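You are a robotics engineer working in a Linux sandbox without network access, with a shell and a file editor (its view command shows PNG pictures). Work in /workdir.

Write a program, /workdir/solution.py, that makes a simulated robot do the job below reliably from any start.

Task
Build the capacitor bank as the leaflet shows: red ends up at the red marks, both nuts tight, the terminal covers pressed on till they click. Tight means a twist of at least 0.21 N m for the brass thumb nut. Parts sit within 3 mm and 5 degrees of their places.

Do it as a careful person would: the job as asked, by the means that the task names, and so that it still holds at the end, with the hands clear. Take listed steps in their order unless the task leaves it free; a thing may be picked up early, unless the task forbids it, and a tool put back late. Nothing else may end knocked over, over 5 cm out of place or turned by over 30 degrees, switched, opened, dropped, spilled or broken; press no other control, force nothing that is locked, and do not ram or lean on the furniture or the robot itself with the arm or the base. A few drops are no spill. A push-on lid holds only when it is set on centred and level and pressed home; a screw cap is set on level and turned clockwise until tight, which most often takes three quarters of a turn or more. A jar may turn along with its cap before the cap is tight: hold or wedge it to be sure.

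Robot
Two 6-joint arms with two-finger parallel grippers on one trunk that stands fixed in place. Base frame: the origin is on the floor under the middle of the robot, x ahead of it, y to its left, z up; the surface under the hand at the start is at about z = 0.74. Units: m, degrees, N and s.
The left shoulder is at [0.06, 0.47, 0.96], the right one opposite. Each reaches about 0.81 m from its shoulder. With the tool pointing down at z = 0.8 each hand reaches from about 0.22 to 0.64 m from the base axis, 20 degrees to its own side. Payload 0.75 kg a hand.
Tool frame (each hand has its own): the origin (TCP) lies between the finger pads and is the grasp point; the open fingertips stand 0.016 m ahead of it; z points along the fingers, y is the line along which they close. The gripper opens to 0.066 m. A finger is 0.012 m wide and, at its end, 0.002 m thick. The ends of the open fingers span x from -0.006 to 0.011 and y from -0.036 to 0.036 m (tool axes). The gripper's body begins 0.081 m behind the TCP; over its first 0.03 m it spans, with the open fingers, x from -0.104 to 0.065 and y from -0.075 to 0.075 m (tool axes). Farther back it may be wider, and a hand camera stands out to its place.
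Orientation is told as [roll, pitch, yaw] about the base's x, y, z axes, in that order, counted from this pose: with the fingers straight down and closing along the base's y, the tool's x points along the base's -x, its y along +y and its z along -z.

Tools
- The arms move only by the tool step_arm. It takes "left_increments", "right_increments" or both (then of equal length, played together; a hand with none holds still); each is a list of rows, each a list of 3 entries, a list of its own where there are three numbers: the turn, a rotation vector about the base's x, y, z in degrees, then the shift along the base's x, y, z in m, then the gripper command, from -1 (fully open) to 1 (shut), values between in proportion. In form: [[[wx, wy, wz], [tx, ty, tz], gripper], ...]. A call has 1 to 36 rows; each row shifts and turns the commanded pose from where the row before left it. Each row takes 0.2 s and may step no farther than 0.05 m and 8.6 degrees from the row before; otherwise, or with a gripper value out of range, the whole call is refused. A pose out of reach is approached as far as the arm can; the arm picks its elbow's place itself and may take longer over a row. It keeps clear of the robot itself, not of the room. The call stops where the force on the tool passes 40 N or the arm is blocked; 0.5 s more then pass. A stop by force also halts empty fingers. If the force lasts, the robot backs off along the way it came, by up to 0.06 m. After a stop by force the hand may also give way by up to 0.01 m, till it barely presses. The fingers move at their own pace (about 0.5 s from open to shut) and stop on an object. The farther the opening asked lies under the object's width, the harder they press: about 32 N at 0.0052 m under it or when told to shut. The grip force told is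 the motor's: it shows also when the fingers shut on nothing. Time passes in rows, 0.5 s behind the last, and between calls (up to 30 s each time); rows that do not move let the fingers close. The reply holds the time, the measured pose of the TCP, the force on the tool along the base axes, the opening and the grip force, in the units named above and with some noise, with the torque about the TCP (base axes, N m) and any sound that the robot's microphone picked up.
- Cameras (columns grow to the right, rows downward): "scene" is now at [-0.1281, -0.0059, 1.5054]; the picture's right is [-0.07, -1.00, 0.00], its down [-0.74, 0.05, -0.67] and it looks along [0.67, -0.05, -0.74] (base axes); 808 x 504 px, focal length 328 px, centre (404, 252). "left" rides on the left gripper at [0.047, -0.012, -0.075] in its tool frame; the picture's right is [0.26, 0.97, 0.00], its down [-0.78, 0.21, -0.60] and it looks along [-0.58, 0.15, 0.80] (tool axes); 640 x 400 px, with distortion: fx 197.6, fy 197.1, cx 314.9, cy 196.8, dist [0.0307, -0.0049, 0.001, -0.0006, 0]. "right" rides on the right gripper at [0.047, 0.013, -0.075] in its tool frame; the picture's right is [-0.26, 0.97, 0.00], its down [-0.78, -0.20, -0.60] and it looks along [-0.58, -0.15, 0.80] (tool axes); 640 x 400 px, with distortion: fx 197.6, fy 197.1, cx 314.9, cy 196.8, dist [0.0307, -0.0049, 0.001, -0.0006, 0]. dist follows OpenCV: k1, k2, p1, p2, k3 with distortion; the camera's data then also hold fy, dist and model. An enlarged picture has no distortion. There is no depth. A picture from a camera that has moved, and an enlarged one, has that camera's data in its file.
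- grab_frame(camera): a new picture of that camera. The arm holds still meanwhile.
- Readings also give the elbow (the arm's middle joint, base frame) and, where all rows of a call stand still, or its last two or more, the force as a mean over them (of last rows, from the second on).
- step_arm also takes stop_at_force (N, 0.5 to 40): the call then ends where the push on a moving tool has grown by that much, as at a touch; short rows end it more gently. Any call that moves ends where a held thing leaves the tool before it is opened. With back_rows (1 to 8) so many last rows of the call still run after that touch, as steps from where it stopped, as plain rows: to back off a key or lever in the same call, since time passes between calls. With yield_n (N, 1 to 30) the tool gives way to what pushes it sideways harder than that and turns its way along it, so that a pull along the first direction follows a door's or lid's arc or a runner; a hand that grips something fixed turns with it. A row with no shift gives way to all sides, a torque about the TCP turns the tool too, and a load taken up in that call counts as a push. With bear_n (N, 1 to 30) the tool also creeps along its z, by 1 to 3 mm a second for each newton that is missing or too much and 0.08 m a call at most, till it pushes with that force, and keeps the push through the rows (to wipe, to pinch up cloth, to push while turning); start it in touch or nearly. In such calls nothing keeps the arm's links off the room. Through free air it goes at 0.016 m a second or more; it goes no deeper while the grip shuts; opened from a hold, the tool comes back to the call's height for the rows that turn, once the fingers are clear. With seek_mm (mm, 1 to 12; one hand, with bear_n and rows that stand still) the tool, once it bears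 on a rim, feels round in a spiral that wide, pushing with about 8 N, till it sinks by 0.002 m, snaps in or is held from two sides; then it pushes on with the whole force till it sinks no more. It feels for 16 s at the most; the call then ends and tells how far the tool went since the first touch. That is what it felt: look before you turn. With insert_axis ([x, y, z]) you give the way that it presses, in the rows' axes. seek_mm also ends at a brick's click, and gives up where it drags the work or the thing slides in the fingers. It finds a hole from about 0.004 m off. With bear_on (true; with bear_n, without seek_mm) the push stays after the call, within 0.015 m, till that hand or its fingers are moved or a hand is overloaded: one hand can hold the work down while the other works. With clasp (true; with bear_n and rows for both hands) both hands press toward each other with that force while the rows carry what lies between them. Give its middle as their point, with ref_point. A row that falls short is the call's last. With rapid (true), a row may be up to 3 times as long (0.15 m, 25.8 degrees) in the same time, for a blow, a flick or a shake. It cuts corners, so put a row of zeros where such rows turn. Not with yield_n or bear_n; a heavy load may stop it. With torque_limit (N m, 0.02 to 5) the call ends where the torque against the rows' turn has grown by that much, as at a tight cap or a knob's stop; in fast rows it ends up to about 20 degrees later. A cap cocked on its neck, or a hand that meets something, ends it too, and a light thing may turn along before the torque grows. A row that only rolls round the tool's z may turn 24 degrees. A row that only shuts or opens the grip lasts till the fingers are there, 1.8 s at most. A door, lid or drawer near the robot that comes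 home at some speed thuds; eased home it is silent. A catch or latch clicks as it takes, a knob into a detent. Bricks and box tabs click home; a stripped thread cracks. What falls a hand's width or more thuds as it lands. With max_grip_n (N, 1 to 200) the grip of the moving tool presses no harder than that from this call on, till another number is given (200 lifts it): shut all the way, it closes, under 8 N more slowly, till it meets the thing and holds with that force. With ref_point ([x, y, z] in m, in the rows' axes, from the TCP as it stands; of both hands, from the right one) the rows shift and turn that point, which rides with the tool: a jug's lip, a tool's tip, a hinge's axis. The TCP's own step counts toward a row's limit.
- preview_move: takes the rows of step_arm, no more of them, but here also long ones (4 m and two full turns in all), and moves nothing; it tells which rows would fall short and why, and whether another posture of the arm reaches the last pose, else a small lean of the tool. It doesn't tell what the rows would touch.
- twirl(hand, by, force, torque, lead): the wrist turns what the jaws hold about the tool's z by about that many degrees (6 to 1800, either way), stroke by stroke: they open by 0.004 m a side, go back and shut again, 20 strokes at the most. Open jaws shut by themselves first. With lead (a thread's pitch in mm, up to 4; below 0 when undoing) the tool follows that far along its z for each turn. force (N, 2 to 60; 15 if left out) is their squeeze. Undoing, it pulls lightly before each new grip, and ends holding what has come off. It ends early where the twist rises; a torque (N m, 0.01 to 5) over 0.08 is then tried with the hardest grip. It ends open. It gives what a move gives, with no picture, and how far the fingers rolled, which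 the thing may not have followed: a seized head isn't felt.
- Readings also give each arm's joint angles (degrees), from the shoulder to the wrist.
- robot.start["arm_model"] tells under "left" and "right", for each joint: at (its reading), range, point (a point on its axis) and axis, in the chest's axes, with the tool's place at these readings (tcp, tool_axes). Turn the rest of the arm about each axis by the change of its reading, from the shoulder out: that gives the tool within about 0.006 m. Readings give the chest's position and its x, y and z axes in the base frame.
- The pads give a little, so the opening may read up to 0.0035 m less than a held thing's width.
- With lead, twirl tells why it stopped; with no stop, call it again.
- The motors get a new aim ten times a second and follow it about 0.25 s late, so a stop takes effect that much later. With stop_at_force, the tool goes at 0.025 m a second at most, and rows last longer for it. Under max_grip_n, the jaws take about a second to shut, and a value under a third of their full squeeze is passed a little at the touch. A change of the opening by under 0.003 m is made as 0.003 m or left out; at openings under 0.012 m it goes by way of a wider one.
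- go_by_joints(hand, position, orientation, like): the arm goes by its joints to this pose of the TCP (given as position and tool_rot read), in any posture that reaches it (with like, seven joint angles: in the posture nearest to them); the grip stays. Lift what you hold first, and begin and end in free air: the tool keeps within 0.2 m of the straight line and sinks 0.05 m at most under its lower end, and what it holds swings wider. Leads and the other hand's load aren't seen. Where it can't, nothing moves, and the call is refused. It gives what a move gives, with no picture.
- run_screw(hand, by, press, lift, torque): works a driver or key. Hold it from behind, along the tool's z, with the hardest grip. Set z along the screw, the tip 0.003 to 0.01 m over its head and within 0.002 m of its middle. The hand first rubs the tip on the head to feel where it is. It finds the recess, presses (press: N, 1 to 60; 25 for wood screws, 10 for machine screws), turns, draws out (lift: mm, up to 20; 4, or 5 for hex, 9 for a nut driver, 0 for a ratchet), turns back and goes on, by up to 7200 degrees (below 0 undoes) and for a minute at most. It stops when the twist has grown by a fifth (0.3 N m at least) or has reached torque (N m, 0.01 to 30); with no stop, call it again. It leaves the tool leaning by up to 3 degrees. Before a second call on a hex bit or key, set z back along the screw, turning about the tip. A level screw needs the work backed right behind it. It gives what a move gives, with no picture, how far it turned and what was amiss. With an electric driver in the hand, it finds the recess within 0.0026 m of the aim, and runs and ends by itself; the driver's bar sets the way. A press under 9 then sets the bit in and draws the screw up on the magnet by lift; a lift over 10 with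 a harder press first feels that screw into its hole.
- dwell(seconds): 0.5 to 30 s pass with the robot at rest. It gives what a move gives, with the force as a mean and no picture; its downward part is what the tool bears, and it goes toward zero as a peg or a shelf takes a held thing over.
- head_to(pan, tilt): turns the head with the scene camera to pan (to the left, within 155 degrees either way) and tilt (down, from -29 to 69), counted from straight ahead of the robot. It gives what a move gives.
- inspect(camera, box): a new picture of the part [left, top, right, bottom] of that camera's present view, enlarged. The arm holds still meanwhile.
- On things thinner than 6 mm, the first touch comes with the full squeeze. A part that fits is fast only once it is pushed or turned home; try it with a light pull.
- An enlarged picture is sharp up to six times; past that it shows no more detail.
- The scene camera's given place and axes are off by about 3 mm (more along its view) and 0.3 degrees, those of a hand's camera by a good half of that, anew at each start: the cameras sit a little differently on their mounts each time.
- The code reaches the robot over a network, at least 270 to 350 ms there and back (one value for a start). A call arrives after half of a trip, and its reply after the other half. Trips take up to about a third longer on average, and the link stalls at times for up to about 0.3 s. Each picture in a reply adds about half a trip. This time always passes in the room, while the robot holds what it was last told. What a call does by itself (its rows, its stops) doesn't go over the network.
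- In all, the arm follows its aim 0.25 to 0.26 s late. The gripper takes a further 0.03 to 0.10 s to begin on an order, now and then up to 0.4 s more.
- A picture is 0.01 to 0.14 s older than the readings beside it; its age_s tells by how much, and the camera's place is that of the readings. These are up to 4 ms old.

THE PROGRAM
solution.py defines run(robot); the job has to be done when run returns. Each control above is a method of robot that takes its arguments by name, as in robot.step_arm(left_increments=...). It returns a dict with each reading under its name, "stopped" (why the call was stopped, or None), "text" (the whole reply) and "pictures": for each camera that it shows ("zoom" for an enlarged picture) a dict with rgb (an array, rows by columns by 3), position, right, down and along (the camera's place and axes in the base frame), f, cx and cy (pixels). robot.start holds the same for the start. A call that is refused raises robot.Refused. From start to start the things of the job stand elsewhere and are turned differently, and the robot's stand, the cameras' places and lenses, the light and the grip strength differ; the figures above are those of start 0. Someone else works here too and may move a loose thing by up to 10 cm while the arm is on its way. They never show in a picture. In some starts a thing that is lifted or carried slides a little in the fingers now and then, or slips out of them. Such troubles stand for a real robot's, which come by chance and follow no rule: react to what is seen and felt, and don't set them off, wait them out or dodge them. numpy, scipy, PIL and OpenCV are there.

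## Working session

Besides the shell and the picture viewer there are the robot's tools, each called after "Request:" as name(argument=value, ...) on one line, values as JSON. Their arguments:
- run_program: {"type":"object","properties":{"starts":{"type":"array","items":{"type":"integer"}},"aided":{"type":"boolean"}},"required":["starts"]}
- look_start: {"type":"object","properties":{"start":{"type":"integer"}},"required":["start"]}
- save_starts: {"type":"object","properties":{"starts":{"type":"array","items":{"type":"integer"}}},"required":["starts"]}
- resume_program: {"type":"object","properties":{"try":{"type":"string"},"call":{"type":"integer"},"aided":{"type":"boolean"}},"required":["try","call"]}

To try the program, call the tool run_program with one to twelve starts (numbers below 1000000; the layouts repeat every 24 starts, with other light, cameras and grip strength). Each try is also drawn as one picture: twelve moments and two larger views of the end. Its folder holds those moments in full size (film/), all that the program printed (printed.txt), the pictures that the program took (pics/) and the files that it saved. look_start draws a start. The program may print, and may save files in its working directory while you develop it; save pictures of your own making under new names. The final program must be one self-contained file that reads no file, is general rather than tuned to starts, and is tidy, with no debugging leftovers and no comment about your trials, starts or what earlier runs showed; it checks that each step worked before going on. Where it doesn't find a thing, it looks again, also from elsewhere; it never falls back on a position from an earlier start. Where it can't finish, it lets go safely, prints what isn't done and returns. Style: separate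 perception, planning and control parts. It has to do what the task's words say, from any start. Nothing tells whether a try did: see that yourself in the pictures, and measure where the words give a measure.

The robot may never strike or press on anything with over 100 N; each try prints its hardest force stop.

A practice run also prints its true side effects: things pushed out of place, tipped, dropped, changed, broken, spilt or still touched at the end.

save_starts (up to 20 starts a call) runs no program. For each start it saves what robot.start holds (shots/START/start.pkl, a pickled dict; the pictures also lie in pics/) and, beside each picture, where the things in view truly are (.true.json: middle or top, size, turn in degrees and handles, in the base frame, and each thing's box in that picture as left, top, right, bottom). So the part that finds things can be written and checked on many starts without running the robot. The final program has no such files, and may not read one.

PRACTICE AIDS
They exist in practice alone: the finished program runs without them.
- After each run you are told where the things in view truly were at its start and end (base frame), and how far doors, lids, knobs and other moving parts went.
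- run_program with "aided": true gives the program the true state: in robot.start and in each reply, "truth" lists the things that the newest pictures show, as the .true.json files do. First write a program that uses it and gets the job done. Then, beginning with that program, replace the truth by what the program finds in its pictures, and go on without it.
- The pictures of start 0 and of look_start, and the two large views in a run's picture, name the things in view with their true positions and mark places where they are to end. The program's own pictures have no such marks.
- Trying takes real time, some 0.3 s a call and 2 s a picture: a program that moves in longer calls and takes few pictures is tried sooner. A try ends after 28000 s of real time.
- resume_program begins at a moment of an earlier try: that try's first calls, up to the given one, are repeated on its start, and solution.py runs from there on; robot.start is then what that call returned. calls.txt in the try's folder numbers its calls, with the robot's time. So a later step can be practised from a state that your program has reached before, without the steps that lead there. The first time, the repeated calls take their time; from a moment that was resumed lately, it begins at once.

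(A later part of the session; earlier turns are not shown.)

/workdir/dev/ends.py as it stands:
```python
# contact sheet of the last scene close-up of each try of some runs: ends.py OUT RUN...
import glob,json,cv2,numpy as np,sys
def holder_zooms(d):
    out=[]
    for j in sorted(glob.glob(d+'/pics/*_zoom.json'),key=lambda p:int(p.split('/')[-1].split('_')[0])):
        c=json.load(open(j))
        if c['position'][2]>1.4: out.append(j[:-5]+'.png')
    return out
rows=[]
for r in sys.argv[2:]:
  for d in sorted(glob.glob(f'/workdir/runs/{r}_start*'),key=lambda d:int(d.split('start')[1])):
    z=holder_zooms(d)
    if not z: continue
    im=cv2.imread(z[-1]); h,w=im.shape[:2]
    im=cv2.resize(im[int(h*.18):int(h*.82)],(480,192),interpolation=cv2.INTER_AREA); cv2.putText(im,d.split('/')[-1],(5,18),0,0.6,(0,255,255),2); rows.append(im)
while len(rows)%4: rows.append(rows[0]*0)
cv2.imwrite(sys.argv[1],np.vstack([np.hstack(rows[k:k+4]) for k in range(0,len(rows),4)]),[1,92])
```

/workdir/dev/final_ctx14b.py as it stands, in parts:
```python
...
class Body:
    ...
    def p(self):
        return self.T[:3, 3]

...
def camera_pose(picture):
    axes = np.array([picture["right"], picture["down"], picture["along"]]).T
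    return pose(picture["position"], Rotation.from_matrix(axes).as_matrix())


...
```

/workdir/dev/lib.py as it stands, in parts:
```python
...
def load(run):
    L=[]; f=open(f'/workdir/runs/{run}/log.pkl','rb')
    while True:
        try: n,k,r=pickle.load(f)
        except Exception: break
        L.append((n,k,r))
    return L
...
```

Request:
run_program(starts=[145,146,147,148,150,151,152,154,158,164,167,209])

```text
start 145: the program ran to its end; ended at 2136 s after 1314 calls; force stops 0; side effects: none; picture: runs/054_start145/film.png
truly, at the start (base frame, m): capacitor cell middle [0.312, 0.274, 0.763], turned 149.0 degrees; capacitor cell middle [0.471, 0.228, 0.792], turned 74.0 degrees; capacitor cell middle [0.384, 0.044, 0.763], turned 109.0 degrees; capacitor cell middle [0.395, 0.152, 0.792], turned 102.0 degrees; capacitor cell middle [0.678, 0.145, 0.763], turned -29.0 degrees; capacitor cell middle [0.547, 0.228, 0.792], turned 130.0 degrees; link bar middle [0.329, -0.117, 0.756], turned 5.0 degrees; link bar middle [0.333, -0.168, 0.756], turned 2.0 degrees; link bar middle [0.337, -0.22, 0.756], turned 4.0 degrees; link bar middle [0.341, -0.272, 0.756], turned 6.0 degrees; link bar middle [0.344, -0.324, 0.756], turned 3.0 degrees; cell spacer middle [0.565, -0.13, 0.759], turned -93.0 degrees; clamp bar middle [0.642, -0.134, 0.761], turned -93.0 degrees; red terminal middle [0.665, -0.42, 0.756], turned -38.0 degrees; white terminal middle [0.575, -0.433, 0.756], turned 63.0 degrees; red terminal cover middle [0.505, -0.394, 0.751], turned 80.0 degrees
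truly, at the end (base frame, m): capacitor cell middle [0.466, -0.049, 0.799], turned -24.0 degrees; capacitor cell middle [0.465, 0.002, 0.799], turned 81.0 degrees; capacitor cell middle [0.468, -0.153, 0.799], turned 151.0 degrees; capacitor cell middle [0.466, -0.102, 0.799], turned 3.0 degrees; capacitor cell middle [0.469, -0.258, 0.799], turned 151.0 degrees; capacitor cell middle [0.468, -0.205, 0.799], turned -15.0 degrees; link bar middle [0.466, -0.024, 0.756], turned 92.0 degrees; link bar middle [0.468, -0.128, 0.756], turned 91.0 degrees; link bar middle [0.469, -0.232, 0.756], turned 91.0 degrees; cell spacer middle [0.467, -0.128, 0.821], turned -89.0 degrees; clamp bar middle [0.466, -0.129, 0.849], turned -89.0 degrees; red terminal middle [0.466, 0.002, 0.855], turned 1.0 degrees; white terminal middle [0.469, -0.258, 0.855], turned 76.0 degrees; red terminal cover middle [0.466, 0.002, 0.867], turned 46.0 degrees; brass thumb nut middle [0.465, 0.055, 0.86], turned 116.0 degrees; black terminal cover middle [0.469, -0.258, 0.867], turned -99.0 degrees
The capacitor bank is built. Both covers clicked, and the wrist felt 0.43 and 0.51 N m at the nuts.

start 146: the program ran to its end; ended at 2134 s after 1365 calls; force stops 0; side effects: none; picture: runs/054_start146/film.png
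truly, at the start (base frame, m): capacitor cell middle [0.319, 0.196, 0.763], turned 101.0 degrees; capacitor cell middle [0.498, 0.245, 0.792], turned 72.0 degrees; capacitor cell middle [0.326, 0.064, 0.763], turned 26.0 degrees; capacitor cell middle [0.419, 0.171, 0.792], turned 100.0 degrees; capacitor cell middle [0.666, 0.183, 0.763], turned 106.0 degrees; capacitor cell middle [0.574, 0.242, 0.792], turned 128.0 degrees; link bar middle [0.375, -0.031, 0.756], turned -2.0 degrees; link bar middle [0.372, -0.083, 0.756], turned -5.0 degrees; link bar middle [0.369, -0.135, 0.756], turned -3.0 degrees; link bar middle [0.366, -0.187, 0.756], turned -1.0 degrees; link bar middle [0.364, -0.239, 0.756], turned -4.0 degrees; cell spacer middle [0.566, -0.11, 0.759], turned -88.0 degrees; clamp bar middle [0.642, -0.107, 0.761], turned -88.0 degrees; red terminal middle [0.549, -0.413, 0.756], turned 109.0 degrees; white terminal middle [0.617, -0.49, 0.756], turned 70.0 degrees; red terminal cover middle [0.387, -0.357, 0.751], turned -169.0 degrees
truly, at the end (base frame, m): capacitor cell middle [0.471, -0.155, 0.799], turned 149.0 degrees; capacitor cell middle [0.471, -0.103, 0.799], turned 39.0 degrees; capacitor cell middle [0.47, -0.051, 0.799], turned 150.0 degrees; capacitor cell middle [0.471, 0.002, 0.799], turned -10.0 degrees; capacitor cell middle [0.471, -0.259, 0.799], turned -177.0 degrees; capacitor cell middle [0.47, -0.208, 0.799], turned -15.0 degrees; link bar middle [0.47, -0.025, 0.756], turned 90.0 degrees; link bar middle [0.471, -0.129, 0.756], turned 91.0 degrees; link bar middle [0.471, -0.234, 0.756], turned -90.0 degrees; cell spacer middle [0.471, -0.129, 0.821], turned -90.0 degrees; clamp bar middle [0.47, -0.13, 0.849], turned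 -90.0 degrees; white terminal middle [0.47, -0.259, 0.855], turned 94.0 degrees; red terminal cover middle [0.471, 0.001, 0.867], turned 169.0 degrees; brass thumb nut middle [0.471, 0.054, 0.86], turned -130.0 degrees; black terminal cover middle [0.47, -0.259, 0.867], turned -110.0 degrees; brass thumb nut middle [0.47, -0.314, 0.86], turned -13.0 degrees
The capacitor bank is built. Both covers clicked, and the wrist felt 0.43 and 0.36 N m at the nuts.

start 147: the program ran to its end; ended at 2050 s after 1267 calls; force stops 0; side effects: none; picture: runs/054_start147/film.png
truly, at the start (base frame, m): capacitor cell middle [0.282, 0.174, 0.763], turned 133.0 degrees; capacitor cell middle [0.468, 0.235, 0.792], turned 75.0 degrees; capacitor cell middle [0.361, 0.066, 0.763], turned 7.0 degrees; capacitor cell middle [0.393, 0.157, 0.792], turned 103.0 degrees; capacitor cell middle [0.664, 0.196, 0.763], turned 174.0 degrees; capacitor cell middle [0.544, 0.236, 0.792], turned 131.0 degrees; link bar middle [0.328, -0.022, 0.756], turned 9.0 degrees; link bar middle [0.335, -0.073, 0.756], turned 6.0 degrees; link bar middle [0.342, -0.125, 0.756], turned 8.0 degrees; link bar middle [0.348, -0.176, 0.756], turned 10.0 degrees; link bar middle [0.355, -0.228, 0.756], turned 7.0 degrees; cell spacer middle [0.565, -0.148, 0.759], turned -90.0 degrees; clamp bar middle [0.642, -0.148, 0.761], turned -90.0 degrees; red terminal middle [0.625, -0.425, 0.756], turned 78.0 degrees; white terminal middle [0.443, -0.466, 0.756], turned -153.0 degrees; red terminal cover middle [0.35, -0.283, 0.751], turned 166.0 degrees
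truly, at the end (base frame, m): capacitor cell middle [0.471, -0.155, 0.799], turned 26.0 degrees; capacitor cell middle [0.471, -0.207, 0.799], turned 48.0 degrees; capacitor cell middle [0.47, -0.051, 0.799], turned 150.0 degrees; capacitor cell middle [0.47, 0.0, 0.799], turned -10.0 degrees; capacitor cell middle [0.471, -0.26, 0.799], turned 151.0 degrees; capacitor cell middle [0.47, -0.104, 0.799], turned 5.0 degrees; link bar middle [0.47, -0.025, 0.756], turned 90.0 degrees; link bar middle [0.47, -0.13, 0.756], turned 91.0 degrees; link bar middle [0.471, -0.233, 0.756], turned 90.0 degrees; cell spacer middle [0.471, -0.129, 0.821], turned -90.0 degrees; clamp bar middle [0.469, -0.129, 0.849], turned -90.0 degrees; red terminal middle [0.47, 0.0, 0.855], turned 131.0 degrees; white terminal middle [0.471, -0.26, 0.855], turned -120.0 degrees; red terminal cover middle [0.47, 0.0, 0.867], turned -109.0 degrees; brass thumb nut middle [0.469, 0.054, 0.86], turned -175.0 degrees; black terminal cover middle [0.471, -0.26, 0.867], turned -122.0 degrees
The capacitor bank is built. Both covers clicked, and the wrist felt 0.44 and 0.37 N m at the nuts.

start 148: the program ran to its end; ended at 1985 s after 1311 calls; force stops 0; side effects: none; picture: runs/054_start148/film.png
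truly, at the start (base frame, m): capacitor cell middle [0.582, 0.287, 0.763], turned -148.0 degrees; capacitor cell middle [0.41, 0.279, 0.792], turned 73.0 degrees; capacitor cell middle [0.609, 0.186, 0.763], turned 116.0 degrees; capacitor cell middle [0.333, 0.203, 0.792], turned 101.0 degrees; capacitor cell middle [0.284, 0.084, 0.763], turned -78.0 degrees; capacitor cell middle [0.486, 0.278, 0.792], turned 129.0 degrees; link bar middle [0.319, -0.023, 0.756], turned -5.0 degrees; link bar middle [0.313, -0.075, 0.756], turned -8.0 degrees; link bar middle [0.307, -0.126, 0.756], turned -6.0 degrees; link bar middle [0.301, -0.178, 0.756], turned -4.0 degrees; link bar middle [0.295, -0.23, 0.756], turned -7.0 degrees; cell spacer middle [0.509, -0.086, 0.759], turned -91.0 degrees; clamp bar middle [0.586, -0.088, 0.761], turned -91.0 degrees; red terminal middle [0.4, -0.33, 0.756], turned -34.0 degrees; white terminal middle [0.534, -0.335, 0.756], turned 95.0 degrees; red terminal cover middle [0.356, -0.385, 0.751], turned -162.0 degrees
truly, at the end (base frame, m): capacitor cell middle [0.421, -0.158, 0.799], turned 150.0 degrees; capacitor cell middle [0.421, -0.053, 0.799], turned 57.0 degrees; capacitor cell middle [0.421, -0.21, 0.799], turned 151.0 degrees; capacitor cell middle [0.422, 0.05, 0.799], turned 38.0 degrees; capacitor cell middle [0.421, -0.105, 0.799], turned 150.0 degrees; capacitor cell middle [0.421, -0.003, 0.799], turned 92.0 degrees; link bar middle [0.422, 0.024, 0.756], turned 90.0 degrees; link bar middle [0.421, -0.08, 0.756], turned 90.0 degrees; link bar middle [0.421, -0.184, 0.756], turned 90.0 degrees; cell spacer middle [0.422, -0.08, 0.821], turned -90.0 degrees; clamp bar middle [0.421, -0.081, 0.849], turned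 -90.0 degrees; red terminal middle [0.421, 0.05, 0.855], turned 66.0 degrees; white terminal middle [0.422, -0.21, 0.855], turned 114.0 degrees; red terminal cover middle [0.421, 0.05, 0.867], turned -41.0 degrees; brass thumb nut middle [0.422, 0.104, 0.86], turned -36.0 degrees; black terminal cover middle [0.422, -0.21, 0.867], turned 146.0 degrees
The capacitor bank is built. Both covers clicked, and the wrist felt 0.42 and 0.39 N m at the nuts.

start 150: the program ran to its end; ended at 2121 s after 1329 calls; force stops 0; side effects: none; picture: runs/054_start150/film.png
truly, at the start (base frame, m): capacitor cell middle [0.256, 0.288, 0.763], turned -153.0 degrees; capacitor cell middle [0.421, 0.278, 0.792], turned 74.0 degrees; capacitor cell middle [0.421, 0.202, 0.792], turned -92.0 degrees; capacitor cell middle [0.345, 0.202, 0.792], turned 102.0 degrees; capacitor cell middle [0.642, 0.218, 0.763], turned -71.0 degrees; capacitor cell middle [0.497, 0.278, 0.792], turned 130.0 degrees; link bar middle [0.307, 0.068, 0.756], turned -1.0 degrees; link bar middle [0.305, 0.016, 0.756], turned -4.0 degrees; link bar middle [0.303, -0.036, 0.756], turned -2.0 degrees; link bar middle [0.301, -0.088, 0.756], turned 0.0 degrees; link bar middle [0.299, -0.14, 0.756], turned -3.0 degrees; cell spacer middle [0.507, -0.072, 0.759], turned -90.0 degrees; clamp bar middle [0.584, -0.073, 0.761], turned -90.0 degrees; red terminal middle [0.651, -0.35, 0.756], turned 7.0 degrees; white terminal middle [0.582, -0.343, 0.756], turned -97.0 degrees; red terminal cover middle [0.328, -0.289, 0.751], turned 110.0 degrees
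truly, at the end (base frame, m): capacitor cell middle [0.421, -0.21, 0.799], turned -31.0 degrees; capacitor cell middle [0.421, -0.052, 0.799], turned 45.0 degrees; capacitor cell middle [0.42, -0.001, 0.799], turned -150.0 degrees; capacitor cell middle [0.421, -0.158, 0.799], turned 22.0 degrees; capacitor cell middle [0.421, -0.105, 0.799], turned 146.0 degrees; capacitor cell middle [0.421, 0.051, 0.799], turned -18.0 degrees; link bar middle [0.421, 0.024, 0.756], turned 90.0 degrees; link bar middle [0.421, -0.079, 0.756], turned 90.0 degrees; link bar middle [0.421, -0.184, 0.756], turned 90.0 degrees; cell spacer middle [0.421, -0.079, 0.821], turned -90.0 degrees; clamp bar middle [0.42, -0.08, 0.849], turned -90.0 degrees; red terminal middle [0.421, 0.051, 0.855], turned 29.0 degrees; white terminal middle [0.421, -0.21, 0.855], turned -104.0 degrees; red terminal cover middle [0.421, 0.051, 0.867], turned 178.0 degrees; brass thumb nut middle [0.421, 0.104, 0.86], turned -87.0 degrees; black terminal cover middle [0.421, -0.21, 0.867], turned -172.0 degrees
The capacitor bank is built. Both covers clicked, and the wrist felt 0.45 and 0.45 N m at the nuts.

start 151: the program ran to its end; ended at 2017 s after 1282 calls; force stops 0; side effects: none; picture: runs/054_start151/film.png
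truly, at the start (base frame, m): capacitor cell middle [0.316, 0.137, 0.763], turned -134.0 degrees; capacitor cell middle [0.507, 0.237, 0.792], turned 71.0 degrees; capacitor cell middle [0.314, 0.267, 0.763], turned -73.0 degrees; capacitor cell middle [0.427, 0.165, 0.792], turned 99.0 degrees; capacitor cell middle [0.361, 0.04, 0.763], turned -39.0 degrees; capacitor cell middle [0.583, 0.233, 0.792], turned 127.0 degrees; link bar middle [0.351, -0.029, 0.756], turned 4.0 degrees; link bar middle [0.353, -0.081, 0.756], turned 1.0 degrees; link bar middle [0.356, -0.133, 0.756], turned 3.0 degrees; link bar middle [0.358, -0.185, 0.756], turned 5.0 degrees; link bar middle [0.36, -0.237, 0.756], turned 2.0 degrees; cell spacer middle [0.57, -0.13, 0.759], turned -90.0 degrees; clamp bar middle [0.647, -0.13, 0.761], turned -90.0 degrees; red terminal middle [0.665, -0.397, 0.756], turned -147.0 degrees; white terminal middle [0.442, -0.474, 0.756], turned 105.0 degrees; red terminal cover middle [0.358, -0.34, 0.751], turned 22.0 degrees
truly, at the end (base frame, m): capacitor cell middle [0.466, -0.052, 0.799], turned 151.0 degrees; capacitor cell middle [0.465, 0.0, 0.799], turned 72.0 degrees; capacitor cell middle [0.47, -0.26, 0.799], turned 151.0 degrees; capacitor cell middle [0.467, -0.103, 0.799], turned 9.0 degrees; capacitor cell middle [0.468, -0.156, 0.799], turned 151.0 degrees; capacitor cell middle [0.469, -0.207, 0.799], turned -165.0 degrees; link bar middle [0.465, -0.027, 0.756], turned 91.0 degrees; link bar middle [0.467, -0.13, 0.756], turned 91.0 degrees; link bar middle [0.469, -0.234, 0.756], turned -89.0 degrees; cell spacer middle [0.468, -0.13, 0.821], turned -89.0 degrees; clamp bar middle [0.467, -0.131, 0.849], turned -89.0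 degrees; red terminal middle [0.465, 0.0, 0.855], turned -114.0 degrees; white terminal middle [0.469, -0.259, 0.855], turned 141.0 degrees; red terminal cover middle [0.465, 0.0, 0.867], turned 117.0 degrees; brass thumb nut middle [0.464, 0.053, 0.86], turned 35.0 degrees; black terminal cover middle [0.469, -0.259, 0.867], turned 12.0 degrees
The capacitor bank is built. Both covers clicked, and the wrist felt 0.43 and 0.48 N m at the nuts.

start 152: the program ran to its end; ended at 2001 s after 1248 calls; force stops 0; side effects: none; picture: runs/054_start152/film.png
truly, at the start (base frame, m): capacitor cell middle [0.322, 0.206, 0.763], turned 159.0 degrees; capacitor cell middle [0.471, 0.228, 0.792], turned 74.0 degrees; capacitor cell middle [0.361, 0.064, 0.763], turned -103.0 degrees; capacitor cell middle [0.395, 0.152, 0.792], turned 102.0 degrees; capacitor cell middle [0.681, 0.178, 0.763], turned 17.0 degrees; capacitor cell middle [0.547, 0.228, 0.792], turned 130.0 degrees; link bar middle [0.37, -0.058, 0.756], turned -7.0 degrees; link bar middle [0.362, -0.109, 0.756], turned -10.0 degrees; link bar middle [0.354, -0.161, 0.756], turned -8.0 degrees; link bar middle [0.347, -0.212, 0.756], turned -6.0 degrees; link bar middle [0.339, -0.263, 0.756], turned -9.0 degrees; cell spacer middle [0.566, -0.118, 0.759], turned -89.0 degrees; clamp bar middle [0.643, -0.117, 0.761], turned -89.0 degrees; red terminal middle [0.55, -0.418, 0.756], turned -74.0 degrees; white terminal middle [0.657, -0.464, 0.756], turned -142.0 degrees; red terminal cover middle [0.44, -0.412, 0.751], turned -157.0 degrees
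truly, at the end (base frame, m): capacitor cell middle [0.472, -0.156, 0.799], turned 139.0 degrees; capacitor cell middle [0.472, -0.103, 0.799], turned 48.0 degrees; capacitor cell middle [0.472, -0.052, 0.799], turned 150.0 degrees; capacitor cell middle [0.472, 0.0, 0.799], turned 28.0 degrees; capacitor cell middle [0.471, -0.26, 0.799], turned 149.0 degrees; capacitor cell middle [0.472, -0.207, 0.799], turned -9.0 degrees; link bar middle [0.472, -0.025, 0.756], turned 90.0 degrees; link bar middle [0.471, -0.13, 0.756], turned 90.0 degrees; link bar middle [0.471, -0.234, 0.756], turned 89.0 degrees; cell spacer middle [0.471, -0.13, 0.821], turned -90.0 degrees; clamp bar middle [0.471, -0.131, 0.849], turned -90.0 degrees; red terminal middle [0.472, 0.0, 0.855], turned -79.0 degrees; white terminal middle [0.471, -0.26, 0.855], turned -107.0 degrees; red terminal cover middle [0.472, 0.0, 0.867], turned -170.0 degrees; brass thumb nut middle [0.47, -0.314, 0.86], turned 168.0 degrees; black terminal cover middle [0.471, -0.26, 0.867], turned -97.0 degrees
The capacitor bank is built. Both covers clicked, and the wrist felt 0.43 and 0.39 N m at the nuts.

start 154: the program ran to its end; ended at 2099 s after 1284 calls; force stops 0; side effects: none; picture: runs/054_start154/film.png
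truly, at the start (base frame, m): capacitor cell middle [0.66, 0.163, 0.763], turned -169.0 degrees; capacitor cell middle [0.471, 0.228, 0.792], turned 74.0 degrees; capacitor cell middle [0.63, 0.271, 0.763], turned 9.0 degrees; capacitor cell middle [0.395, 0.152, 0.792], turned 102.0 degrees; capacitor cell middle [0.307, 0.144, 0.763], turned -146.0 degrees; capacitor cell middle [0.547, 0.228, 0.792], turned 130.0 degrees; link bar middle [0.374, 0.064, 0.756], turned 1.0 degrees; link bar middle [0.374, 0.012, 0.756], turned -2.0 degrees; link bar middle [0.373, -0.04, 0.756], turned 0.0 degrees; link bar middle [0.373, -0.092, 0.756], turned 2.0 degrees; link bar middle [0.373, -0.144, 0.756], turned -1.0 degrees; cell spacer middle [0.564, -0.153, 0.759], turned -90.0 degrees; clamp bar middle [0.641, -0.153, 0.761], turned -90.0 degrees; red terminal middle [0.578, -0.409, 0.756], turned 87.0 degrees; white terminal middle [0.652, -0.438, 0.756], turned -99.0 degrees; red terminal cover middle [0.368, -0.261, 0.751], turned -164.0 degrees
truly, at the end (base frame, m): capacitor cell middle [0.473, -0.259, 0.799], turned 150.0 degrees; capacitor cell middle [0.471, -0.103, 0.799], turned 38.0 degrees; capacitor cell middle [0.472, -0.154, 0.799], turned 150.0 degrees; capacitor cell middle [0.47, 0.0, 0.799], turned -11.0 degrees; capacitor cell middle [0.471, -0.052, 0.799], turned 150.0 degrees; capacitor cell middle [0.472, -0.206, 0.799], turned 10.0 degrees; link bar middle [0.471, -0.025, 0.756], turned 91.0 degrees; link bar middle [0.472, -0.129, 0.756], turned 90.0 degrees; link bar middle [0.472, -0.233, 0.756], turned 90.0 degrees; cell spacer middle [0.472, -0.129, 0.821], turned -90.0 degrees; clamp bar middle [0.471, -0.13, 0.849], turned -90.0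 degrees; red terminal middle [0.47, 0.0, 0.855], turned 90.0 degrees; white terminal middle [0.473, -0.26, 0.855], turned -79.0 degrees; red terminal cover middle [0.47, 0.0, 0.867], turned -95.0 degrees; brass thumb nut middle [0.473, -0.314, 0.86], turned 26.0 degrees; black terminal cover middle [0.473, -0.26, 0.867], turned -48.0 degrees
The capacitor bank is built. Both covers clicked, and the wrist felt 0.46 and 0.43 N m at the nuts.

start 158: the program ran to its end; ended at 2150 s after 1344 calls; force stops 0; side effects: none; picture: runs/054_start158/film.png
truly, at the start (base frame, m): capacitor cell middle [0.306, 0.183, 0.763], turned -67.0 degrees; capacitor cell middle [0.481, 0.239, 0.792], turned 70.0 degrees; capacitor cell middle [0.35, 0.053, 0.763], turned -88.0 degrees; capacitor cell middle [0.4, 0.168, 0.792], turned 98.0 degrees; capacitor cell middle [0.674, 0.2, 0.763], turned 38.0 degrees; capacitor cell middle [0.557, 0.234, 0.792], turned 126.0 degrees; link bar middle [0.335, -0.033, 0.756], turned 0.0 degrees; link bar middle [0.334, -0.085, 0.756], turned -3.0 degrees; link bar middle [0.332, -0.136, 0.756], turned -1.0 degrees; link bar middle [0.331, -0.188, 0.756], turned 1.0 degrees; link bar middle [0.33, -0.24, 0.756], turned -2.0 degrees; cell spacer middle [0.56, -0.148, 0.759], turned -91.0 degrees; clamp bar middle [0.637, -0.149, 0.761], turned -91.0 degrees; red terminal middle [0.397, -0.352, 0.756], turned -112.0 degrees; white terminal middle [0.48, -0.399, 0.756], turned 150.0 degrees; red terminal cover middle [0.358, -0.298, 0.751], turned 97.0 degrees
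truly, at the end (base frame, m): capacitor cell middle [0.472, -0.052, 0.799], turned 150.0 degrees; capacitor cell middle [0.471, -0.103, 0.799], turned 59.0 degrees; capacitor cell middle [0.472, -0.156, 0.799], turned 150.0 degrees; capacitor cell middle [0.472, 0.0, 0.799], turned 2.0 degrees; capacitor cell middle [0.472, -0.259, 0.799], turned 150.0 degrees; capacitor cell middle [0.471, -0.208, 0.799], turned -24.0 degrees; link bar middle [0.472, -0.026, 0.756], turned 90.0 degrees; link bar middle [0.472, -0.13, 0.756], turned 90.0 degrees; link bar middle [0.471, -0.234, 0.756], turned 90.0 degrees; cell spacer middle [0.472, -0.129, 0.821], turned -90.0 degrees; clamp bar middle [0.471, -0.13, 0.849], turned -90.0 degrees; red terminal middle [0.472, 0.0, 0.855], turned -47.0 degrees; white terminal middle [0.471, -0.259, 0.855], turned -116.0 degrees; red terminal cover middle [0.472, 0.0, 0.867], turned 158.0 degrees; brass thumb nut middle [0.472, 0.054, 0.86], turned 73.0 degrees; black terminal cover middle [0.471, -0.259, 0.867], turned -80.0 degrees
The capacitor bank is built. Both covers clicked, and the wrist felt 0.35 and 0.36 N m at the nuts.

start 164: the program ran to its end; ended at 2122 s after 1402 calls; force stops 0; side effects: none; picture: runs/054_start164/film.png
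truly, at the start (base frame, m): capacitor cell middle [0.299, 0.295, 0.763], turned -138.0 degrees; capacitor cell middle [0.471, 0.278, 0.792], turned 74.0 degrees; capacitor cell middle [0.633, 0.166, 0.763], turned -110.0 degrees; capacitor cell middle [0.395, 0.202, 0.792], turned 102.0 degrees; capacitor cell middle [0.314, 0.194, 0.763], turned -144.0 degrees; capacitor cell middle [0.547, 0.278, 0.792], turned 130.0 degrees; link bar middle [0.372, 0.093, 0.756], turned 2.0 degrees; link bar middle [0.373, 0.042, 0.756], turned -1.0 degrees; link bar middle [0.374, -0.01, 0.756], turned 1.0 degrees; link bar middle [0.375, -0.062, 0.756], turned 3.0 degrees; link bar middle [0.377, -0.114, 0.756], turned 0.0 degrees; cell spacer middle [0.561, -0.092, 0.759], turned -91.0 degrees; clamp bar middle [0.638, -0.093, 0.761], turned -91.0 degrees; red terminal middle [0.556, -0.352, 0.756], turned 12.0 degrees; white terminal middle [0.551, -0.443, 0.756], turned 82.0 degrees; red terminal cover middle [0.37, -0.24, 0.751], turned 34.0 degrees
truly, at the end (base frame, m): capacitor cell middle [0.471, 0.049, 0.799], turned 121.0 degrees; capacitor cell middle [0.471, -0.157, 0.799], turned 50.0 degrees; capacitor cell middle [0.471, -0.209, 0.799], turned 150.0 degrees; capacitor cell middle [0.471, -0.054, 0.799], turned 3.0 degrees; capacitor cell middle [0.471, -0.105, 0.799], turned 150.0 degrees; capacitor cell middle [0.471, -0.003, 0.799], turned 81.0 degrees; link bar middle [0.471, -0.079, 0.756], turned 90.0 degrees; link bar middle [0.471, -0.183, 0.756], turned 90.0 degrees; cell spacer middle [0.471, -0.08, 0.821], turned -90.0 degrees; clamp bar middle [0.47, -0.08, 0.849], turned -90.0 degrees; white terminal middle [0.471, -0.209, 0.855], turned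 107.0 degrees; red terminal cover middle [0.472, 0.049, 0.867], turned 113.0 degrees; brass thumb nut middle [0.472, 0.104, 0.86], turned 107.0 degrees; black terminal cover middle [0.471, -0.209, 0.867], turned -22.0 degrees; brass thumb nut middle [0.47, -0.264, 0.86], turned -69.0 degrees
The capacitor bank is built. Both covers clicked, and the wrist felt 0.46 and 0.40 N m at the nuts.

start 167: the program ran to its end; ended at 2093 s after 1357 calls; force stops 0; side effects: none; picture: runs/054_start167/film.png
truly, at the start (base frame, m): capacitor cell middle [0.687, 0.242, 0.763], turned 131.0 degrees; capacitor cell middle [0.418, 0.283, 0.792], turned 70.0 degrees; capacitor cell middle [0.306, 0.089, 0.763], turned -31.0 degrees; capacitor cell middle [0.337, 0.212, 0.792], turned 98.0 degrees; capacitor cell middle [0.577, 0.205, 0.763], turned 78.0 degrees; capacitor cell middle [0.494, 0.277, 0.792], turned 126.0 degrees; link bar middle [0.302, -0.005, 0.756], turned -2.0 degrees; link bar middle [0.3, -0.057, 0.756], turned -5.0 degrees; link bar middle [0.297, -0.109, 0.756], turned -3.0 degrees; link bar middle [0.295, -0.161, 0.756], turned -1.0 degrees; link bar middle [0.292, -0.213, 0.756], turned -4.0 degrees; cell spacer middle [0.52, -0.08, 0.759], turned -90.0 degrees; clamp bar middle [0.597, -0.08, 0.761], turned -90.0 degrees; red terminal middle [0.608, -0.336, 0.756], turned -66.0 degrees; white terminal middle [0.502, -0.354, 0.756], turned 7.0 degrees; red terminal cover middle [0.305, -0.335, 0.751], turned -126.0 degrees
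truly, at the end (base frame, m): capacitor cell middle [0.421, -0.209, 0.799], turned -31.0 degrees; capacitor cell middle [0.421, -0.052, 0.799], turned 57.0 degrees; capacitor cell middle [0.421, -0.157, 0.799], turned 150.0 degrees; capacitor cell middle [0.42, 0.051, 0.799], turned 43.0 degrees; capacitor cell middle [0.421, -0.104, 0.799], turned 153.0 degrees; capacitor cell middle [0.42, 0.0, 0.799], turned 95.0 degrees; link bar middle [0.42, 0.025, 0.756], turned 90.0 degrees; link bar middle [0.421, -0.079, 0.756], turned 90.0 degrees; link bar middle [0.421, -0.184, 0.756], turned 90.0 degrees; cell spacer middle [0.421, -0.079, 0.821], turned -90.0 degrees; clamp bar middle [0.42, -0.08, 0.849], turned -90.0 degrees; red terminal middle [0.42, 0.051, 0.855], turned 7.0 degrees; white terminal middle [0.42, -0.209, 0.855], turned 38.0 degrees; red terminal cover middle [0.42, 0.051, 0.867], turned -162.0 degrees; brass thumb nut middle [0.42, 0.104, 0.86], turned 164.0 degrees; black terminal cover middle [0.42, -0.209, 0.867], turned 116.0 degrees
The capacitor bank is built. Both covers clicked, and the wrist felt 0.45 and 0.43 N m at the nuts.

start 209: the program ran to its end; ended at 2124 s after 1305 calls; force stops 0; side effects: none; picture: runs/054_start209/film.png
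truly, at the start (base frame, m): capacitor cell middle [0.325, 0.231, 0.763], turned 75.0 degrees; capacitor cell middle [0.471, 0.228, 0.792], turned 74.0 degrees; capacitor cell middle [0.624, 0.16, 0.763], turned -41.0 degrees; capacitor cell middle [0.395, 0.152, 0.792], turned 102.0 degrees; capacitor cell middle [0.547, 0.152, 0.792], turned -64.0 degrees; capacitor cell middle [0.547, 0.228, 0.792], turned 130.0 degrees; link bar middle [0.343, -0.107, 0.756], turned -5.0 degrees; link bar middle [0.338, -0.159, 0.756], turned -8.0 degrees; link bar middle [0.333, -0.211, 0.756], turned -6.0 degrees; link bar middle [0.328, -0.262, 0.756], turned -4.0 degrees; link bar middle [0.323, -0.314, 0.756], turned -7.0 degrees; cell spacer middle [0.569, -0.144, 0.759], turned -90.0 degrees; clamp bar middle [0.646, -0.143, 0.761], turned -90.0 degrees; red terminal middle [0.589, -0.44, 0.756], turned 24.0 degrees; white terminal middle [0.719, -0.422, 0.756], turned 178.0 degrees; red terminal cover middle [0.443, -0.372, 0.751], turned 46.0 degrees
truly, at the end (base frame, m): capacitor cell middle [0.471, -0.155, 0.799], turned 151.0 degrees; capacitor cell middle [0.471, 0.002, 0.799], turned -124.0 degrees; capacitor cell middle [0.471, -0.258, 0.799], turned 120.0 degrees; capacitor cell middle [0.471, -0.103, 0.799], turned 4.0 degrees; capacitor cell middle [0.471, -0.05, 0.799], turned 26.0 degrees; capacitor cell middle [0.472, -0.207, 0.799], turned -8.0 degrees; link bar middle [0.471, -0.024, 0.756], turned 90.0 degrees; link bar middle [0.472, -0.129, 0.756], turned 91.0 degrees; link bar middle [0.472, -0.233, 0.756], turned 90.0 degrees; cell spacer middle [0.471, -0.129, 0.821], turned -90.0 degrees; clamp bar middle [0.47, -0.129, 0.849], turned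 -90.0 degrees; red terminal middle [0.47, 0.001, 0.855], turned 45.0 degrees; white terminal middle [0.471, -0.258, 0.855], turned -143.0 degrees; red terminal cover middle [0.47, 0.001, 0.867], turned 27.0 degrees; brass thumb nut middle [0.471, 0.055, 0.86], turned -130.0 degrees; black terminal cover middle [0.471, -0.258, 0.867], turned -91.0 degrees
The capacitor bank is built. Both covers clicked, and the wrist felt 0.46 and 0.43 N m at the nuts.
```

```bash
cd /workdir/dev; python3 ends.py /tmp/e.jpg 054; ls ../runs/054_start145 ../runs/054_start145/film
```

```text
../runs/054_start145:
calls.txt
film
film.png
pics
printed.txt
solution.py

../runs/054_start145/film:
00_0s.png
01_83s.png
02_144s.png
03_227s.png
04_365s.png
05_512s.png
06_783s.png
07_1025s.png
08_1259s.png
09_1551s.png
10_1811s.png
11_2136s.png
```

View /tmp/e.jpg

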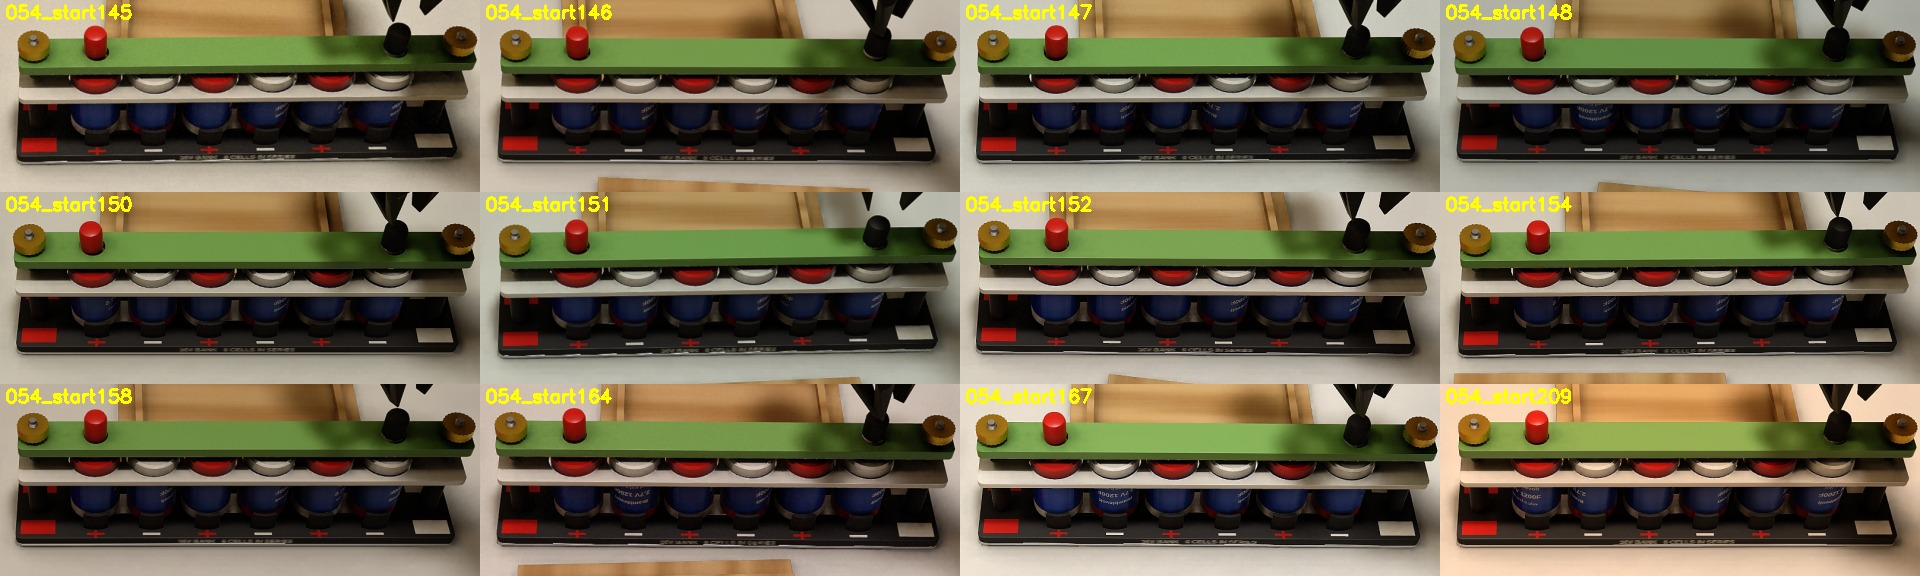

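```bash
cd /workdir/dev; head -5 ../runs/054_start145/calls.txt | cut -c1-250; for d in ../runs/054_*; do echo "$d: left-tool $(grep -c 'left the tool' $d/calls.txt) thud $(grep -ci 'thud' $d/calls.txt) crack $(grep -ci crack $d/calls.txt) snap $(grep -ci -E 'snap|click' $d/calls.txt) refused $(grep -ci refus $d/calls.txt) blocked $(grep -ci blocked $d/calls.txt)"; done
python3 - <<'P'
import glob,json,cv2,numpy as np
rows=[];fin=[]
for d in sorted(glob.glob('/workdir/runs/054_start*')):
    z=[j[:-5]+'.png' for j in sorted(glob.glob(d+'/pics/*_zoom.json'),key=lambda p:int(p.split('/')[-1].split('_')[0])) if json.load(open(j))['position'][2]>1.4]
    print(d,len(z))
    im=cv2.imread(sorted(glob.glob(d+'/film/*.png'))[-1]); im=cv2.resize(im,(480,int(480*im.shape[0]/im.shape[1])),interpolation=cv2.INTER_AREA); cv2.putText(im,d.split('/')[-1],(5,40),0,0.6,(0,255,255),2); fin.append(im)
cv2.imwrite('/tmp/fin.jpg',np.vstack([np.hstack(fin[k:k+4]) for k in range(0,12,4)]),[1,90])
P
```

```text
1 3.8 s step_arm
2 4.9 s go_by_joints
3 9.0 s step_arm
4 10.1 s go_by_joints
5 11.6 s head_to
../runs/054_start145: left-tool 0 thud 0 crack 0 snap 0 refused 0 blocked 0
../runs/054_start146: left-tool 0 thud 0 crack 0 snap 0 refused 0 blocked 0
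../runs/054_start147: left-tool 0 thud 0 crack 0 snap 0 refused 0 blocked 0
../runs/054_start148: left-tool 0 thud 0 crack 0 snap 0 refused 0 blocked 0
../runs/054_start150: left-tool 0 thud 0 crack 0 snap 0 refused 0 blocked 0
../runs/054_start151: left-tool 0 thud 0 crack 0 snap 0 refused 0 blocked 0
../runs/054_start152: left-tool 0 thud 0 crack 0 snap 0 refused 0 blocked 0
../runs/054_start154: left-tool 0 thud 0 crack 0 snap 0 refused 0 blocked 0
../runs/054_start158: left-tool 0 thud 0 crack 0 snap 0 refused 0 blocked 0
../runs/054_start164: left-tool 0 thud 0 crack 0 snap 0 refused 0 blocked 0
../runs/054_start167: left-tool 0 thud 0 crack 0 snap 0 refused 0 blocked 0
../runs/054_start209: left-tool 0 thud 0 crack 0 snap 0 refused 0 blocked 0
/workdir/runs/054_start145 95
/workdir/runs/054_start146 97
/workdir/runs/054_start147 101
/workdir/runs/054_start148 105
/workdir/runs/054_start150 99
/workdir/runs/054_start151 95
/workdir/runs/054_start152 92
/workdir/runs/054_start154 94
/workdir/runs/054_start158 107
/workdir/runs/054_start164 103
/workdir/runs/054_start167 107
/workdir/runs/054_start209 99
```

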